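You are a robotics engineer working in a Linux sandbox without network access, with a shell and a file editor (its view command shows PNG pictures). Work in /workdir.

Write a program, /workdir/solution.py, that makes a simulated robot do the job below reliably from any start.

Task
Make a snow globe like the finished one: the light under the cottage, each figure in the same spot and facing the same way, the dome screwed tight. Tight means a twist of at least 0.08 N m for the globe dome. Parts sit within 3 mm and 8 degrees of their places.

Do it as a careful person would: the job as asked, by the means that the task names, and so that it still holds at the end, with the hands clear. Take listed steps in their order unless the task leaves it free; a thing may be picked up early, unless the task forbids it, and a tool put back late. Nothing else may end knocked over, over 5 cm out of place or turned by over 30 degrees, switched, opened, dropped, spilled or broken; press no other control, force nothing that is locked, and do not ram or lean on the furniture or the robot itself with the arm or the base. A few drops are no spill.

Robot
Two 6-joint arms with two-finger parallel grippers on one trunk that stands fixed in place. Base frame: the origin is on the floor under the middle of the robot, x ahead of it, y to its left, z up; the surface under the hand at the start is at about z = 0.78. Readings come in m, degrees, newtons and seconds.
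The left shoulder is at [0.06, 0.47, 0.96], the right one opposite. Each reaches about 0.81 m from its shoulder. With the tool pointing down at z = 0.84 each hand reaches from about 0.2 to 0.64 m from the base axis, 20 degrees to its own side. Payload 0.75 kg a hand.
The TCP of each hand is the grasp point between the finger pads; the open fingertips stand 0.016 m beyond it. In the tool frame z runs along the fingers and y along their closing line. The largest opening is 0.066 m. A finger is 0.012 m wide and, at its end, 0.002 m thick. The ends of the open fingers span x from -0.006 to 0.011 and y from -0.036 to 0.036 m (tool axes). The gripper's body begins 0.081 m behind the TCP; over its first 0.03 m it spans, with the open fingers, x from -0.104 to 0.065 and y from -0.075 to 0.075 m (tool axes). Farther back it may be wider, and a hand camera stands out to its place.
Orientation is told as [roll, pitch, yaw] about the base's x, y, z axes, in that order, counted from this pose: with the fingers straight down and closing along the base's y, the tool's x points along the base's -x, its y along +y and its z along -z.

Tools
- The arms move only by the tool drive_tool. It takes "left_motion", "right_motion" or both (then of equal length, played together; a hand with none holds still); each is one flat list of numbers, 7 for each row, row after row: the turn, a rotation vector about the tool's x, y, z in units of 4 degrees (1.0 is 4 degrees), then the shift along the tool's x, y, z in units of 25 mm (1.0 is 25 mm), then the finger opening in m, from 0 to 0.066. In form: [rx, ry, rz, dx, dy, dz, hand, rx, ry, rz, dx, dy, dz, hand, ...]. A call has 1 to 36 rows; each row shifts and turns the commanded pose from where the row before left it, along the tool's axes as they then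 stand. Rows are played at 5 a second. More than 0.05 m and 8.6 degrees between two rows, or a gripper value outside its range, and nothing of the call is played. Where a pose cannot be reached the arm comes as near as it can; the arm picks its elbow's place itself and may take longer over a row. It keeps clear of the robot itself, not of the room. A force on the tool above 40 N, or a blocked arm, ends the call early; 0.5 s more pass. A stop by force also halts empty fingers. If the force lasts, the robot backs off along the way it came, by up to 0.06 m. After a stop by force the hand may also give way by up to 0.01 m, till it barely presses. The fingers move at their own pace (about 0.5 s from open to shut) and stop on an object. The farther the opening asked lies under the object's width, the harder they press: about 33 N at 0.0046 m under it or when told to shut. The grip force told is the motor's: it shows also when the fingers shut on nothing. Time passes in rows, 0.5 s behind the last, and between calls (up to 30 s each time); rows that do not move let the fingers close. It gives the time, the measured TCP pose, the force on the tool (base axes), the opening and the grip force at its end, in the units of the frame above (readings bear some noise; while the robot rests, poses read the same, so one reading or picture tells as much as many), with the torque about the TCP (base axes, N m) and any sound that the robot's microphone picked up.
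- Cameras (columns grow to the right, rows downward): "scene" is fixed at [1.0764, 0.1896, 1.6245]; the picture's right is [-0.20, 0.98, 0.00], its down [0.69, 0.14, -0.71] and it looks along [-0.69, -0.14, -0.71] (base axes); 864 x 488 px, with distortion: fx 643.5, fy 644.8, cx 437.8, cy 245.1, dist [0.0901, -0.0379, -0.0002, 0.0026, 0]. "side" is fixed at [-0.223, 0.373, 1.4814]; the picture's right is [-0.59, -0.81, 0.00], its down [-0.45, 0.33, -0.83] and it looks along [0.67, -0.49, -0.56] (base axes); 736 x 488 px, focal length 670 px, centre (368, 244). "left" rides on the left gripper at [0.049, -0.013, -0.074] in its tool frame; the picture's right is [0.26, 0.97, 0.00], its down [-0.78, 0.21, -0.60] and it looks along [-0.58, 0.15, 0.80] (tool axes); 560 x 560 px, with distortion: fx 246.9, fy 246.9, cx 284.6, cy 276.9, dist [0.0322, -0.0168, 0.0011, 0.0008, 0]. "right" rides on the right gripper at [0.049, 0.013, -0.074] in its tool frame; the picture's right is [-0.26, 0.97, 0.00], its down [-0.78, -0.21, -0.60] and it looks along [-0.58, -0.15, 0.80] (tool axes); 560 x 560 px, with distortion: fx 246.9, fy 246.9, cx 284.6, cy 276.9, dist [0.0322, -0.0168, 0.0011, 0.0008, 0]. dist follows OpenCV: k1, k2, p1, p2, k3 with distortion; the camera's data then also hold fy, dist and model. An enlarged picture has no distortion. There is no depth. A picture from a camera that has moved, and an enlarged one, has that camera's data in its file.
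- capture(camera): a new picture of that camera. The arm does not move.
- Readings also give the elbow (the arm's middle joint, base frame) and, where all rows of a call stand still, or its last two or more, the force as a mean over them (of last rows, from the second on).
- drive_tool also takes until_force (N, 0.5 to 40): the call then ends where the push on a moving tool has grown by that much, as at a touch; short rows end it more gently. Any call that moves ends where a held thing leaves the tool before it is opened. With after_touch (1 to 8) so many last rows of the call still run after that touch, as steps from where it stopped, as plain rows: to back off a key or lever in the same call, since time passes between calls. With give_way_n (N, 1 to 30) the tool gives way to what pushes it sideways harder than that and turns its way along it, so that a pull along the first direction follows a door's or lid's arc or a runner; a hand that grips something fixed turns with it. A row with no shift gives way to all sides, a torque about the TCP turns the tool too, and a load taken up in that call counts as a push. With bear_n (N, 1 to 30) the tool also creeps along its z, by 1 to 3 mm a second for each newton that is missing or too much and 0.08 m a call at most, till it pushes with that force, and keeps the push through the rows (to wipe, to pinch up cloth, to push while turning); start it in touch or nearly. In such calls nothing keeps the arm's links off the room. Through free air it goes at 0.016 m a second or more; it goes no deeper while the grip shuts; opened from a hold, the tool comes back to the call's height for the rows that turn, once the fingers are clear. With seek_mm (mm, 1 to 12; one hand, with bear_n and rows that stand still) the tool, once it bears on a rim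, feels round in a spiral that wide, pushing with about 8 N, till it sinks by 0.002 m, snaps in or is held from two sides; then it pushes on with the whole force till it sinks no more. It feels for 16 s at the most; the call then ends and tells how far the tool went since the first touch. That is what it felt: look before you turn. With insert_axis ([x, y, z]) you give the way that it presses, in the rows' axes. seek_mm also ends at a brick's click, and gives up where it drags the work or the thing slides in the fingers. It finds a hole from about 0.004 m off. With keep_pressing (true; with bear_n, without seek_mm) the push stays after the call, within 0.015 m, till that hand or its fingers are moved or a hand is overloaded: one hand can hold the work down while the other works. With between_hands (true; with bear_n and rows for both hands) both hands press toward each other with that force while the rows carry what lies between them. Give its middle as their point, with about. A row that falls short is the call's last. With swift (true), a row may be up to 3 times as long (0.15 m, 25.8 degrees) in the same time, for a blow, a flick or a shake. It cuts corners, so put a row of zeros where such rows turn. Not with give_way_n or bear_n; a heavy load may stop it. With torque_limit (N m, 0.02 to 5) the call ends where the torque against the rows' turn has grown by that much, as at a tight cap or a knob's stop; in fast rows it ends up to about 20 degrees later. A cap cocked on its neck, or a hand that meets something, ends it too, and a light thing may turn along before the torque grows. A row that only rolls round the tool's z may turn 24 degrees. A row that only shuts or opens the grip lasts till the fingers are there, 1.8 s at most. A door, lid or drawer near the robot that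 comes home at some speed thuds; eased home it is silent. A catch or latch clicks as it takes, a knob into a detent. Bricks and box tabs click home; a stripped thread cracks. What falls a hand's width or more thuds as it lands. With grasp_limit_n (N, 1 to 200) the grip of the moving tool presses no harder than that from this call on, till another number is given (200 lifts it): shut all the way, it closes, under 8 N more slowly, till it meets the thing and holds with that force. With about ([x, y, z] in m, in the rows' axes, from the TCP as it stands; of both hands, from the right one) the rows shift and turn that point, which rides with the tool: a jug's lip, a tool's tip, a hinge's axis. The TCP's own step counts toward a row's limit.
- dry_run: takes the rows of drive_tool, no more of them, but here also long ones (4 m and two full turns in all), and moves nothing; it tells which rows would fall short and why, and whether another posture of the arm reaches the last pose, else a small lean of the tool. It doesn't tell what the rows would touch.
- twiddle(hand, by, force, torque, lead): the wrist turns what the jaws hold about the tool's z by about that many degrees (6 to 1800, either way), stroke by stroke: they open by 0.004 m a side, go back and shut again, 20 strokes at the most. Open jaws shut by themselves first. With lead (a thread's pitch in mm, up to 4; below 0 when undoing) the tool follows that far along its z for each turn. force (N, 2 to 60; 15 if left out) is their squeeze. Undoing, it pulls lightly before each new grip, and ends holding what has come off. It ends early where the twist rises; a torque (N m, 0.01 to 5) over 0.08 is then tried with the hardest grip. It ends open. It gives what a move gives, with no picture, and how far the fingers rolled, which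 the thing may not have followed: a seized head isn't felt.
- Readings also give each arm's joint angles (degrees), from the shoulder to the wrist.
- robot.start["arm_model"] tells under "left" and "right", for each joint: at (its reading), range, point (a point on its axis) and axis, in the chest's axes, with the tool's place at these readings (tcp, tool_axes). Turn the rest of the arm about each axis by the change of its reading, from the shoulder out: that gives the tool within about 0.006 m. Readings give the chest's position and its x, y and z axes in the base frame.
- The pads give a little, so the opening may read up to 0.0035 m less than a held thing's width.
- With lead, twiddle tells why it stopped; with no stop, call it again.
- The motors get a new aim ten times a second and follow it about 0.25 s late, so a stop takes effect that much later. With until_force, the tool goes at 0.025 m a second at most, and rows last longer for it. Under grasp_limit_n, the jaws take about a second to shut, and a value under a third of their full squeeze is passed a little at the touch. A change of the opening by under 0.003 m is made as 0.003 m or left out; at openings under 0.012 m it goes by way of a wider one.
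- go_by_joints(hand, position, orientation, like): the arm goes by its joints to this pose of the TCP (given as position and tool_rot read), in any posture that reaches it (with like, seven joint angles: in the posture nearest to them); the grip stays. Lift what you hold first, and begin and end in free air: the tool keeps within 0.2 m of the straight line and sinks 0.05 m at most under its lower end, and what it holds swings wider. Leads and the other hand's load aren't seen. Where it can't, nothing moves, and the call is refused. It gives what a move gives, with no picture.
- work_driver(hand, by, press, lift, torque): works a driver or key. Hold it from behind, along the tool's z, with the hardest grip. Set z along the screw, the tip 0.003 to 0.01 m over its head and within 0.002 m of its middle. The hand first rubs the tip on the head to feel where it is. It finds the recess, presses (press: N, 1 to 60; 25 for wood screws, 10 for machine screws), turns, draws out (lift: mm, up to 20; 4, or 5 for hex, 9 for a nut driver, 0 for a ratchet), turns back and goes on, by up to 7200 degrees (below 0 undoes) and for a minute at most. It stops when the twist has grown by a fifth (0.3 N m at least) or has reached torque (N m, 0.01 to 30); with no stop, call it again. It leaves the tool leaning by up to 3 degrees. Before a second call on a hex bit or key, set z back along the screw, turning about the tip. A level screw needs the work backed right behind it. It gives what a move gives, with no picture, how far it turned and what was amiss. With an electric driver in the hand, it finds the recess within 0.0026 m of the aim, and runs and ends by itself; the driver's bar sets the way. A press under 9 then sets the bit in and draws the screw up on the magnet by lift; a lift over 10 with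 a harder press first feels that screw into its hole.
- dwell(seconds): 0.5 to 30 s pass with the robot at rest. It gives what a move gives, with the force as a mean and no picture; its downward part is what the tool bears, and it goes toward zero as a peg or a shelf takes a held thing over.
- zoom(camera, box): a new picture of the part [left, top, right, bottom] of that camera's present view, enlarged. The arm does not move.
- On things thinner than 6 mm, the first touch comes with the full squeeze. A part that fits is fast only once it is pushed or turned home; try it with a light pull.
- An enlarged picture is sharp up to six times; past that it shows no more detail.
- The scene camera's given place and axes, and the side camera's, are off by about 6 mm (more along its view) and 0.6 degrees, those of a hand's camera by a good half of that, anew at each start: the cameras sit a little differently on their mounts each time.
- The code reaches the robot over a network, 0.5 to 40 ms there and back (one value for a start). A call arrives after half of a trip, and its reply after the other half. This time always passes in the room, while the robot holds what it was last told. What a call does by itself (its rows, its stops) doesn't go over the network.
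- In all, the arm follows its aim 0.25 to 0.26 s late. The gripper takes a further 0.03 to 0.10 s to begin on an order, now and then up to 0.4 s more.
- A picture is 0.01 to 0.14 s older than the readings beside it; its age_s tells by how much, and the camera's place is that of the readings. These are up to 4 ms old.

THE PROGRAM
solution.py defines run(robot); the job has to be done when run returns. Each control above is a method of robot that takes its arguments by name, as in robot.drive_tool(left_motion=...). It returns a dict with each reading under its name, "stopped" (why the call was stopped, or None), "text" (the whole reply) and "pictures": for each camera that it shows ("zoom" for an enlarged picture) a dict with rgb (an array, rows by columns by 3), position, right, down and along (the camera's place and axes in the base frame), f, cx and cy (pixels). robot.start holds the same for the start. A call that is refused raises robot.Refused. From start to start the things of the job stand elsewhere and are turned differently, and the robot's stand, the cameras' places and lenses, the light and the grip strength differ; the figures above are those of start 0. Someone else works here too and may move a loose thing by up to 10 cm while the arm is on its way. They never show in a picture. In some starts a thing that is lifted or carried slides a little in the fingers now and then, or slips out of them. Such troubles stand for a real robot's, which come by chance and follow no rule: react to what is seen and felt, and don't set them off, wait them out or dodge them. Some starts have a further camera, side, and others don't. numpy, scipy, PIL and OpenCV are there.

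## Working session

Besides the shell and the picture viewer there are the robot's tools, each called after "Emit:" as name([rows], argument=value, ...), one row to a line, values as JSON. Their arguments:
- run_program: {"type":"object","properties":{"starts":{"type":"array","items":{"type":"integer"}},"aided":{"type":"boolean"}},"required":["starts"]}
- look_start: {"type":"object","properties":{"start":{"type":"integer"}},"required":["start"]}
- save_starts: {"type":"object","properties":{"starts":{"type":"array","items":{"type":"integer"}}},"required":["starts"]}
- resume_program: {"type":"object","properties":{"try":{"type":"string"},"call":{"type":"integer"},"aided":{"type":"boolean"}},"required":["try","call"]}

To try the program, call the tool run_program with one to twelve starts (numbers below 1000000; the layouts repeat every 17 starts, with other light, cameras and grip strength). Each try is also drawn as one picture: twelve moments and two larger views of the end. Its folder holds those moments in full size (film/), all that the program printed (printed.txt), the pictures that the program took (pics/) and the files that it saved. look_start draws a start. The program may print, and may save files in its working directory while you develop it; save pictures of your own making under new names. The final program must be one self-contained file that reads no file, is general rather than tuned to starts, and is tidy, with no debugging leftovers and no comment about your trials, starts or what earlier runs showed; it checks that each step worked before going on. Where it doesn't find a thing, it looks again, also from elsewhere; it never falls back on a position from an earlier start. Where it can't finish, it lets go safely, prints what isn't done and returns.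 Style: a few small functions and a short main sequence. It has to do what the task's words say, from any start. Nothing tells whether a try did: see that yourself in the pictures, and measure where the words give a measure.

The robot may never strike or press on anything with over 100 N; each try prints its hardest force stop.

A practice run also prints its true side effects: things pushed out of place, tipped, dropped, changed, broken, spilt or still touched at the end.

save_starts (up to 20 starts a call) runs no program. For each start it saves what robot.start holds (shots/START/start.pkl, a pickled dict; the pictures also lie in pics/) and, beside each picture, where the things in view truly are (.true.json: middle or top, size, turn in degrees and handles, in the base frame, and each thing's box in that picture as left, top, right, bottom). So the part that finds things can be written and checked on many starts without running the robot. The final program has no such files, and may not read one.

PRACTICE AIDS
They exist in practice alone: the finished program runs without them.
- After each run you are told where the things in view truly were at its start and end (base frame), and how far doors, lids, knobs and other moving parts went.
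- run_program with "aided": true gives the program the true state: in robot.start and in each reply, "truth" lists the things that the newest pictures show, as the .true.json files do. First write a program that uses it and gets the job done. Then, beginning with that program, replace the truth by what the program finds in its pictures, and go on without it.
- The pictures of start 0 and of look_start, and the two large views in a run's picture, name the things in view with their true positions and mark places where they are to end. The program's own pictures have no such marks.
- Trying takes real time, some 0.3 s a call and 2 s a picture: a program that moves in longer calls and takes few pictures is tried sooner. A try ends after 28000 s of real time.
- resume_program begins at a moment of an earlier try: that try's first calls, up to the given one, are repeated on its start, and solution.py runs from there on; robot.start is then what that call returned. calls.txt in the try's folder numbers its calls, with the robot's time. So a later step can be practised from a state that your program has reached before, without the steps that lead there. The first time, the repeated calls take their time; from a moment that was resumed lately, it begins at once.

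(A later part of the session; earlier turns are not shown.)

```bash
cd /workdir; ls; ls runs dev src; cat src/a_geom.py
```

```text
dev
pics
runs
shots
solution.py
src
start0
dev:
__pycache__
build.py
cam0.py
core.py
dv.py
kin.pkl
lib0.py
m1.png
m2.png
m3.png
mont.py
shapes0.py
t1.py
t2.py
t3.py
t4.py
truth.txt
v.png

runs:
002_start0
003_start0
004_start0
004_start3
006_start0
007_start0
007_start11
007_start23

src:
a_geom.py
b_view.py
c_kin.py
import itertools

import cv2
import numpy as np
from scipy.spatial import ConvexHull
from scipy.spatial.transform import Rotation

MM = 0.001
X, Y, Z = np.eye(3)
inv = np.linalg.inv
norm = np.linalg.norm


# ---------------------------------------------------------------- poses (4 x 4 matrices)

def pose(p=(0, 0, 0), R=np.eye(3)):
    T = np.eye(4)
    T[:3, :3], T[:3, 3] = R, p
    return T


def turn(axis, degrees):
    return pose(R=cv2.Rodrigues(np.radians(degrees) * np.asarray(axis, float))[0])


def rotvec(T):
    return Rotation.from_matrix(T[:3, :3]).as_rotvec()


def place(T, points):
    return points @ T[:3, :3].T + T[:3, 3]


def unit(v):
    return v / (norm(v, axis=-1, keepdims=True) + 1e-12)


def nudged(T, step):
    """T shifted by step[:3] and turned about its own origin by step[3:], in outer axes."""
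    return pose(T[:3, 3] + step[:3], cv2.Rodrigues(np.array(step[3:], float))[0] @ T[:3, :3])


def step_to(A, B):
    return np.r_[B[:3, 3] - A[:3, 3], rotvec(B @ inv(A))]


def angle(a, b):
    return np.degrees(np.arccos(np.clip(unit(a) @ unit(b), -1, 1)))


def heading(v):
    return np.degrees(np.arctan2(v[1], v[0]))


# ---------------------------------------------------------------- shapes

class Shape:
    """A body made of convex pieces (material, corners in mm), with points along their edges."""

    def __init__(self, pieces, spacing=0.8):
        self.planes, rows, self.materials = [], [], [m for m, _ in pieces]
        for k, (_, corners) in enumerate(pieces):
            hull = ConvexHull(np.array(corners, float) * MM)
            faces = hull.equations
            self.planes.append(faces[np.unique(faces.round(5), axis=0, return_index=True)[1]])
            for i, c in itertools.product(range(len(faces)), range(3)):
                j = hull.neighbors[i, c]
                if j > i and faces[i, :3] @ faces[j, :3] < 0.99999:
                    a, b = hull.points[np.delete(hull.simplices[i], c)]
                    n = max(1, round(norm(b - a) / (spacing * MM)))
                    rows += [[*(a + (b - a) * (s + 0.5) / n), *unit(b - a), *faces[i, :3], *faces[j, :3], k]
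                             for s in range(n)]
        rows = np.array(rows)
        self.points, self.along, self.left, self.right = np.split(rows[:, :12], 4, axis=1)
        self.piece = rows[:, 12].astype(int)
        self.corners = np.vstack([c for _, c in pieces]) * MM

    def hides(self, eye, points):
        """Which of the points (own frame) cannot be seen from the eye."""
        hidden = np.zeros(len(points), bool)
        for planes in self.planes:
            start = planes[:, :3] @ eye + planes[:, 3] + 0.03 * MM
            rate = (points - eye) @ planes[:, :3].T
            at = -start / np.where(abs(rate) < 1e-12, 1e-12, rate)
            hidden |= np.where(rate < 0, at, 0).max(1) < np.where(rate >= 0, at, 1).min(1).clip(max=1)
        return hidden

    def outline(self, T, eye, others=()):
        """The visible edges at pose T: points, outward and lengthwise directions, materials."""
        own_eye = place(inv(T), eye)
        ray = self.points - own_eye
        a, b = (ray * self.left).sum(1), (ray * self.right).sum(1)
        crease = (a < 0) & (b < 0) & ((self.left * self.right).sum(1) < 0.75)
        keep = np.flatnonzero((a * b < 0) | crease)
        keep = keep[~self.hides(own_eye, self.points[keep])]
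        for shape, U in others:
            keep = keep[~shape.hides(place(inv(U), eye), place(inv(U) @ T, self.points[keep]))]
        out = unit(np.cross(self.along[keep], ray[keep]))
        out *= np.sign((out * (self.left + self.right)[keep]).sum(1) + 1e-9)[:, None]
        return (place(T, self.points[keep]), out @ T[:3, :3].T, self.along[keep] @ T[:3, :3].T,
                np.array(self.materials)[self.piece[keep]], crease[keep])


def lathe(*rings, at=(0, 0), sides=36):
    a = np.linspace(0, 2 * np.pi, sides, endpoint=False)
    return np.vstack([np.c_[at[0] + r * np.cos(a), at[1] + r * np.sin(a), z + 0 * a] for r, z in rings])


def box(xs, ys, zs):
    return np.array(list(itertools.product(xs, ys, zs)))


def slab(half, *xz):
    return np.array([(x, y, z) for x, z in xz for y in (-half, half)])
```

```bash
cd /workdir; cat src/b_view.py src/c_kin.py; cat dev/shapes0.py dev/dv.py dev/lib0.py dev/mont.py dev/build.py
```

```text
# ---------------------------------------------------------------- pictures and pose fitting

class View:
    """One picture with its camera; `frame` may be replaced by a better guess of the camera's pose."""

    def __init__(self, picture):
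        self.rgb = cv2.GaussianBlur(np.asarray(picture["rgb"], np.float32), (0, 0), 0.7)
        self.frame = pose(picture["position"], np.c_[picture["right"], picture["down"], picture["along"]])
        self.f = np.array([picture["f"], picture.get("fy", picture["f"])])
        self.centre = np.array([picture["cx"], picture["cy"]])
        self.k1, self.k2 = picture.get("dist", (0, 0))[:2]
        self.size = np.array(self.rgb.shape[1::-1])

    @property
    def eye(self):
        return self.frame[:3, 3]

    def pixels(self, points):
        p = place(inv(self.frame), points)
        xy = p[..., :2] / p[..., 2:].clip(0.005)
        r = (xy ** 2).sum(-1, keepdims=True).clip(max=3)
        return self.centre + self.f * xy * (1 + self.k1 * r + self.k2 * r * r)

    def shows(self, points, margin=2):
        uv = self.pixels(points)
        return ((uv > margin) & (uv < self.size - 1 - margin)).all(-1)

    def sample(self, image, points):
        """The image's values at a two-dimensional array of points in space."""
        uv = self.pixels(points).astype(np.float32) - 0.5
        return cv2.remap(image, uv[..., 0], uv[..., 1], cv2.INTER_LINEAR, borderMode=cv2.BORDER_REPLICATE)


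def edge_candidates(view, outline, reach):
    """For each outline point, offsets (m) of the picture's edges across it, and how well each suits."""
    points, out, along, materials, _ = outline
    pixel = ((points - view.eye) @ view.frame[:3, 2]).mean() / view.f[0]
    n = int(np.clip(reach / pixel, 4, 60)) + 3
    offsets = np.arange(-n, n + 1) * pixel
    across = points[:, None] + out[:, None] * offsets[:, None]
    colour = np.mean([view.sample(view.rgb, across + s * pixel * along[:, None]) for s in (-1.5, 0, 1.5)], 0)
    slope = norm(colour[:, 2:] - colour[:, :-2], axis=2) / np.sqrt(colour[:, 1:-1].mean(2) + 20)
    before, mid, after = slope[:, 1:-3], slope[:, 2:-2], slope[:, 3:-1]
    peak = (mid > before) & (mid >= after)
    shift = 0.5 * (before - after) / np.minimum(before - 2 * mid + after, -1e-6)
    sharp = (mid - 0.5 * (slope[:, :-4] + slope[:, 4:])).clip(0)
    weight = peak * sharp ** 2 / (sharp ** 2 + 0.4 ** 2)
    return offsets[3:-3] + pixel * shift.clip(-0.5, 0.5), weight, pixel


def refine(view, shape, T, spread, reach=2 * MM, others=()):
    """Fit the shape's pose to the picture's edges. `spread` is how far T may be off (m, m, m, degrees x 3).
    Gives the pose and the share of its outline that was found."""
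    start, share = T, 0.0
    prior = np.diag((np.array(spread) * np.r_[1, 1, 1, np.radians([1, 1, 1])]) ** -2.0)
    for width in reach * np.array([1, 0.5, 0.25, 0.1, 0.05]):
        outline = shape.outline(T, view.eye, others)
        outline = [a[view.shows(outline[0])] for a in outline]
        points, out = outline[:2]
        if len(points) < 12:
            return start, 0.0
        offsets, weight, pixel = edge_candidates(view, outline, 2 * width)
        J = np.c_[out, np.cross(points - T[:3, 3], out)]
        step, drift = np.zeros(6), step_to(start, T)
        for sigma in np.maximum(width * np.linspace(0.7, 0.35, 6), 0.8 * pixel):
            w = weight * np.exp(-0.5 * ((offsets - (J @ step)[:, None]) / sigma) ** 2)
            w /= w.sum(1, keepdims=True) + 0.15
            noise = (2 * sigma + 0.1 * MM) ** 2
            step = np.linalg.solve(J.T @ (J * w.sum(1)[:, None]) / noise + prior,
                                   J.T @ (w * offsets).sum(1) / noise - prior @ drift)
        T = nudged(T, step)
        near = abs(offsets - (J @ step)[:, None]) < pixel + 0.1 * MM
        share = (weight * near).max(1).mean()
    return T, share


# ---------------------------------------------------------------- arm kinematics

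UPPER, FOREARM, HAND = 0.3059, 0.3, 0.2
DOWN = np.diag([-1.0, 1, -1, 1])
ALONG_HAND = pose(R=[[0, 0, 1], [0, 1, 0], [-1, 0, 0]])


def forward(shoulder, q):
    """The tool's pose for the angles (degrees) of waist, upper arm, elbow, forearm roll, wrist and hand roll."""
    return (pose(shoulder) @ turn(Z, q[0]) @ turn(Y, q[1]) @ pose(X * UPPER) @ turn(Y, q[2]) @ pose(X * FOREARM)
            @ turn(X, q[3]) @ turn(Y, q[4]) @ turn(X, q[5]) @ pose(X * HAND) @ ALONG_HAND)


def inverse(shoulder, T):
    """The joint angles for one or many tool poses, and the wrist's distance from the shoulder."""
    wrist = T[..., :3, 3] - HAND * T[..., :3, 2] - shoulder
    span = norm(wrist, axis=-1)
    waist = np.arctan2(wrist[..., 1], wrist[..., 0])
    elbow = np.arccos(((span ** 2 - UPPER ** 2 - FOREARM ** 2) / (2 * UPPER * FOREARM)).clip(-1, 1))
    upper = -np.arcsin(wrist[..., 2] / span) - np.arctan2(FOREARM * np.sin(elbow), UPPER + FOREARM * np.cos(elbow))
    fore = Rotation.from_euler("ZY", np.stack([waist, upper + elbow], -1)).as_matrix()
    W = np.swapaxes(fore, -1, -2) @ T[..., :3, :3] @ ALONG_HAND[:3, :3].T
    q = [waist, upper, elbow, np.arctan2(W[..., 1, 0], -W[..., 2, 0]), np.arccos(W[..., 0, 0].clip(-1, 1)),
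         np.arctan2(W[..., 0, 1], W[..., 0, 2])]
    return np.degrees(np.stack(q, -1)), span


def tool_pose(position, yaw, lean=0.0):
    """Fingers down, turned by yaw and leaning forward (away from the camera's side) by lean."""
    return pose(position) @ turn(Z, yaw) @ turn(Y, -lean) @ DOWN
from core import *
def fir(r1,r2,r3,z1,z2,z3,top,t1,t2,zp,rp=8,ch=.8):
    return [('tan',lathe((4-ch,0),(4,ch),(4,zp))),('tan',lathe((rp,zp),(rp,z1))),('green',lathe((r1,z1),(t1,z2))),('green',lathe((r2,z2),(t2,z3))),('green',lathe((r3,z3),(.6,top)))]
TALL=dict(r1=13,r2=10.6,r3=7.7,z1=18,z2=37,z3=56,top=75.5,t1=7.8,t2=4.8,zp=9.5,rp=8,ch=.8)
SMALL=dict(r1=11,r2=9,r3=6.6,z1=18,z2=30,z3=42,top=53.5,t1=6.5,t2=4,zp=9.5,rp=8,ch=.8)
def lantern(zf,zc,zl,zk,zr,top,rf,rp,rl,rk):
    return [('black',lathe((3.2,0),(4,.8),(4,9.5))),('black',lathe((rf,9.5),(rf,zf),(rp,zc))),('black',lathe((rp,zc),(rp,zl))),('yellow',lathe((rl,zl),(rl,zk))),('black',lathe((rk,zk),(rk,zr),(1,top)))]
LANT=dict(zf=17.5,zc=20.5,zl=48.5,zk=57.5,zr=59.5,top=65.5,rf=7,rp=3,rl=6,rk=7)
def light(h,rf,zf,rt,top,ch):
    return [('white',lathe((8-ch,0),(8,ch),(8,h))),('yellow',lathe((rf,h),(rf,zf),(rt,top)))]
LIGHT=dict(h=17,rf=4,zf=21,rt=2,top=24,ch=.6)
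def cottage(wx,wy,h,rx,ry,top,e):
    return [('red',box((-wx,wx),(-wy,wy),(0,h))),('white',[(x,y,z) for x in(-rx,rx) for y,z in((-ry,h),(ry,h),(-ry,h+e),(ry,h+e),(0,top))])]
COT=dict(wx=18,wy=14,h=26,rx=19,ry=16,top=41,e=.4)
def plinth(rt,rh,hx,hy,lx,ly,dx,dy,sx,sy,wy,rw,wz,cx,cy):
    P=[('white',lathe((rt,35.9),(rt,36),sides=72))]
    for at in((-hx,hy),(hx,hy),(lx,ly)): P.append(('hole',lathe((rh,36),(rh,36.02),at=at,sides=24)))
    P.append(('hole',box((dx-sx,dx+sx),(dy-sy,dy+sy),(36,36.02))))
    P.append(('white',box((-cx,cx),(wy-cy,wy+cy),(36,36.02))))
    return P
PL=dict(rt=54,rh=4.3,hx=36,hy=8,lx=22,ly=-30,dx=-14,dy=-28,sx=7.3,sy=4.3,wy=22,rw=8.3,wz=32,cx=18.5,cy=14.5)
def fingers(gap,a0,b0,t0,a1,b1,s1,t1,z0=16,y0=0):
    return [('black',[(x,y0+s*(gap/2+y),z) for xs,ys,z in(((a0,b0),(0,t0),z0),((a1,b1),(s1,t1),z0-41)) for x in xs for y in ys]) for s in(-1,1)]
FING=dict(a0=-2,b0=10,t0=2,a1=-17,b1=15,s1=3.5,t1=16,z0=16,y0=0)
def fir(r1,r2,r3,z1,z2,z3,top,t1,t2,zp,b,rp=8,ch=.8,rt=.6):
    return [('tan',lathe((4-ch,0),(4,ch),(4,zp))),('tan',lathe((rp,zp),(rp,z1))),('green',lathe((r1,z1),(r1,z1+b),(t1,z2))),('green',lathe((r2,z2),(r2,z2+b),(t2,z3))),('green',lathe((r3,z3),(r3,z3+b),(rt,top)))]
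TALL=dict(r1=13,r2=10.6,r3=7.8,z1=18.5,z2=37.5,z3=56.5,top=75.5,t1=7.8,t2=4.8,zp=9.5,rp=8,ch=.8,b=2.5,rt=.6)
SMALL=dict(r1=11,r2=9,r3=6.6,z1=18.5,z2=30,z3=42,top=53.5,t1=6.5,t2=4,zp=9.5,rp=8,ch=.8,b=2,rt=.6)
def deer():
    d=lambda *xz:('brown',slab(4,*[(x-5.7,z+.3) for x,z in xz]))
    return [('brown',box((-7,7),(-4,4),(0,9.5))),('brown',box((-13,13),(-4,4),(9.5,13.4))),
     d((-5.7,13),(-2.7,13),(-2,24),(-4.8,24)),d((-.7,13),(2.1,13),(1.6,24),(-1,24)),d((6.9,13),(9.8,13),(10,24),(7.3,24)),d((12.2,13),(15,13),(14,24),(11.2,24)),
     d((-4.8,23.8),(14,24),(15.2,28.5),(14.5,30.8),(10.3,32.9),(-2,32.5),(-5,30),(-5.6,27.5)),d((10.3,32.9),(13,39.3),(16,39.7),(16.4,35.3),(14.5,30.8)),
     d((16,39.7),(20.4,38.5),(21.2,36.6),(19.9,34.8),(16.4,35.3)),d((9.5,46.2),(10.6,46.8),(14.4,40.5),(13,39.3)),d((16.8,46.3),(18,45.8),(16,39.7),(14.4,40.5)),d((-8.3,32.4),(-7.3,33.6),(-3.7,31.5),(-5.3,29.5))]
def dome(ro,ri,h,rk,z1,z2,rt,top):
    return [('gold',lathe((ro,0),(ro,h),sides=72)),('gold',lathe((ri,h),(ri,h+.02),sides=72)),('gold',lathe((rk,z1),(rk,z2),(rt,top)))]
DOME=dict(ro=60,ri=56,h=10,rk=13,z1=126,z2=138,rt=7,top=141)
def body(r0,z0,r1,z1,r2,z2,rn):
    return plinth(**PL)+[('red',lathe((r0,0),(r0,z0),sides=72)),('red',lathe((r1,z0),(r1,z1),(r2,z2),sides=72)),('brown',lathe((rn,z2),(rn,35.5),sides=72))]
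BODY=dict(r0=66,z0=6,r1=63,z1=10,r2=60,z2=25,rn=54.5)
import json,pickle,glob
from core import *
from mont import mont
def load(f):
    p=json.load(open(f+'.json'));p['rgb']=cv2.imread(f+'.png')[:,:,::-1].copy()
    return p
def draw(view,items,others=(),crop=None,size=500,gamma=1):
    """items: [(shape,T)]; crop to them"""
    P=[s.outline(T,view.eye,others)[0] for s,T in items]
    uv=view.pixels(np.vstack(P))
    if crop is False: lo,w=np.zeros(2),view.size.max()
    else:
        lo,hi=uv.min(0).clip(0,view.size),uv.max(0).clip(0,view.size);w=(hi-lo).max()*1.2+10;lo=(lo+hi)/2-w/2
    s=size/w
    im=cv2.warpAffine((255*(view.rgb[:,:,::-1]/255)**gamma).astype(np.uint8),np.array([[s,0,-(lo[0]-.5)*s-.5],[0,s,-(lo[1]-.5)*s-.5]]),(size,size),flags=cv2.INTER_CUBIC)
    for u in (uv-lo)*s-.5: cv2.circle(im,tuple(np.round(u.clip(-999,9999)*16).astype(int)),10,(255,0,255),-1,cv2.LINE_AA,4)
    return im
def shift_search(view,shape,T,rng,others=()):
    o=shape.outline(T,view.eye,others);k=view.shows(o[0],-50);P,out=o[0][k][::2],o[1][k][::2]
    uv=view.pixels(P);n=unit(view.pixels(P+out*1e-4)-uv)
    d=((P-view.eye)@view.frame[:3,2]).mean();px=d/view.f[0]
    s=max(1.,0.25*MM/px)
    g=cv2.GaussianBlur(view.rgb,(0,0),s);b=np.sqrt(g.mean(2)+20)[...,None]
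    gx=cv2.Sobel(g,-1,1,0)/b;gy=cv2.Sobel(g,-1,0,1)/b
    r=np.arange(-rng/px,rng/px,1.5*s);D=np.stack(np.meshgrid(r,r),-1).reshape(-1,2)
    sc=[]
    for Dk in np.array_split(D,len(D)//2000+1):
        m=(uv[None]+Dk[:,None]-.5).astype(np.float32)
        e=norm(cv2.remap(gx,m[...,0],m[...,1],1)*n[:,:1]+cv2.remap(gy,m[...,0],m[...,1],1)*n[:,1:],axis=2)
        sc.append((e*e/(e*e+9)).mean(1))
    t=D[np.concatenate(sc).argmax()]*px
    return nudged(T,np.r_[view.frame[:3,:2]@t,0,0,0])
from scipy.spatial import cKDTree
from scipy.optimize import least_squares
def fit_shape(fn,par,free,obs,rounds=3,spacing=.5,verbose=True):
    """obs: list of [view,T,spread,(kwargs)]"""
    par=dict(par)
    for rd in range(rounds):
        E=[]
        for o in obs:
            sh=Shape(fn(**par,**(o[3] if len(o)>3 else {})),spacing)
            if o[2] is not None: o[1],q=refine(o[0],sh,o[1],o[2],(1.5 if rd==0 else .6)*MM)
            else: q=0
            ol=sh.outline(o[1],o[0].eye);ol=[a[o[0].shows(ol[0])] for a in ol]
            rr=(1.0 if rd==0 else .5 if rd==1 else .3)*MM
            off,w,px=edge_candidates(o[0],ol,rr);w=w*np.exp(-.5*(off/rr)**2);j=w.argmax(1);i=np.arange(len(j));k=w[i,j]>.3
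            E.append((o[0].pixels(ol[0]+ol[1]*off[i,j][:,None])[k],px,q))
        def res(x):
            p={**par,**dict(zip(free,x))};r=[(x[:len(free)]-[par[k] for k in free])*.05]
            key=tuple(x[:len(free)])
            for n,(o,(uv,px,q)) in enumerate(zip(obs,E)):
                kw=o[3] if len(o)>3 else {}
                kk=(key,str(kw))
                if kk not in cache: cache[kk]=Shape(fn(**p,**kw),spacing)
                sh=cache[kk]
                d=x[len(free)+6*n:][:6]
                sp=np.array(o[2] if o[2] is not None else [1e-6]*6)*np.r_[1e3,1e3,1e3,1,1,1]
                T=nudged(o[1],d*np.r_[MM,MM,MM,np.radians([1,1,1])])
                kk=(kk,n,tuple(d))
                if kk not in cache:
                    P,out=sh.outline(T,o[0].eye)[:2];a=o[0].pixels(P);nn=unit(o[0].pixels(P+out*1e-4)-a)
                    j=cKDTree(a).query(uv)[1];cache[kk]=((uv-a[j])*nn[j]).sum(1)*px*1e3*np.sign(nn[j]@[.6,.8])
                r+=[cache[kk],d/np.maximum(sp,1e-3)*.1]
            return np.concatenate(r)
        cache={}
        x=np.r_[[par[k] for k in free],np.zeros(6*len(obs))]
        for it in range(3):
            r0=res(x);J=np.array([(res(x+.05*e)-r0)/.05 for e in np.eye(len(x))]).T
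            bad=(abs(J[:,:len(free)]).max(1,initial=0)>3)&(np.arange(len(r0))>=len(free))
            w=1/(1+(r0/(.3 if rd==0 else .1))**2);w[bad]=0;w[:len(free)]=1
            x=x-np.linalg.solve(J.T@(J*w[:,None])+1e-3*np.eye(len(x)),J.T@(w*r0));cache={}
        par.update(zip(free,map(float,x[:len(free)])))
        for n,o in enumerate(obs): o[1]=nudged(o[1],x[len(free)+6*n:][:6]*np.r_[MM,MM,MM,np.radians([1,1,1])])
    if verbose: print({k:round(v,2) for k,v in par.items()},'med',np.median(abs(r0)).round(3),[round(float(e[2]),2) for e in E])
    return par
import numpy as np, time, pickle
from scipy.spatial.transform import Rotation as Rot
R0=np.diag([-1.,1,-1])
def pose(r,h):
    return np.array(r[h+'_position']), Rot.from_euler('xyz',r[h+'_tool_rot'],degrees=True).as_matrix()@R0
def rows(p,R,p2,R2,g,step=0.03,turn=7,n=None):
    rv=Rot.from_matrix(R.T@R2).as_rotvec()
    n=n or max(1,int(np.ceil(max(np.linalg.norm(p2-p)/step,np.degrees(np.linalg.norm(rv))/turn))))
    out=[]
    for i in range(n):
        Ri=R@Rot.from_rotvec(rv*i/n).as_matrix()
        out+=list(np.degrees(rv/n)/4)+list(Ri.T@(p2-p)/n/0.025)+[g]
    return [float(x) for x in out]
def ori(yaw,tilt=0):
    return Rot.from_euler('ZY',[yaw,-tilt],degrees=True).as_matrix()@R0
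def proj(p,X):
    d=np.asarray(X)-p['position']
    z=d@p['along'];x=d@p['right']/z;y=d@p['down']/z
    if 'dist' in p:
        k1,k2,p1,p2,k3=p['dist'];r=x*x+y*y;g=1+k1*r+k2*r*r
        x,y=x*g+2*p1*x*y+p2*(r+2*x*x),y*g+p1*(r+2*y*y)+2*p2*x*y
    return np.stack([p['cx']+p['f']*x,p['cy']+p.get('fy',p['f'])*y],-1)
import cv2,sys,numpy as np
def mont(fs,out,cols,scale=1.0,labels=None):
    ims=[cv2.imread(f) if isinstance(f,str) else f for f in fs]
    ims=[cv2.resize(i,None,fx=scale,fy=scale,interpolation=cv2.INTER_AREA if scale<1 else cv2.INTER_CUBIC) for i in ims]
    h=max(i.shape[0] for i in ims);w=max(i.shape[1] for i in ims)
    rows=(len(ims)+cols-1)//cols
    M=np.zeros((rows*h,cols*w,3),np.uint8)
    for k,i in enumerate(ims):
        M[k//cols*h:k//cols*h+i.shape[0],k%cols*w:k%cols*w+i.shape[1]]=i
        if labels: cv2.putText(M,str(labels[k]),(k%cols*w+4,k//cols*h+18),0,0.6,(0,255,255),2)
    cv2.imwrite(out,M)
if __name__=='__main__':
    mont(sys.argv[4:],sys.argv[1],int(sys.argv[2]),float(sys.argv[3]),[f.split('/')[-1][:-4] for f in sys.argv[4:]])
import glob
src=''.join(open(f).read() for f in sorted(glob.glob('/workdir/src/?_*.py')))
open('/workdir/dev/core.py','w').write(src)
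```

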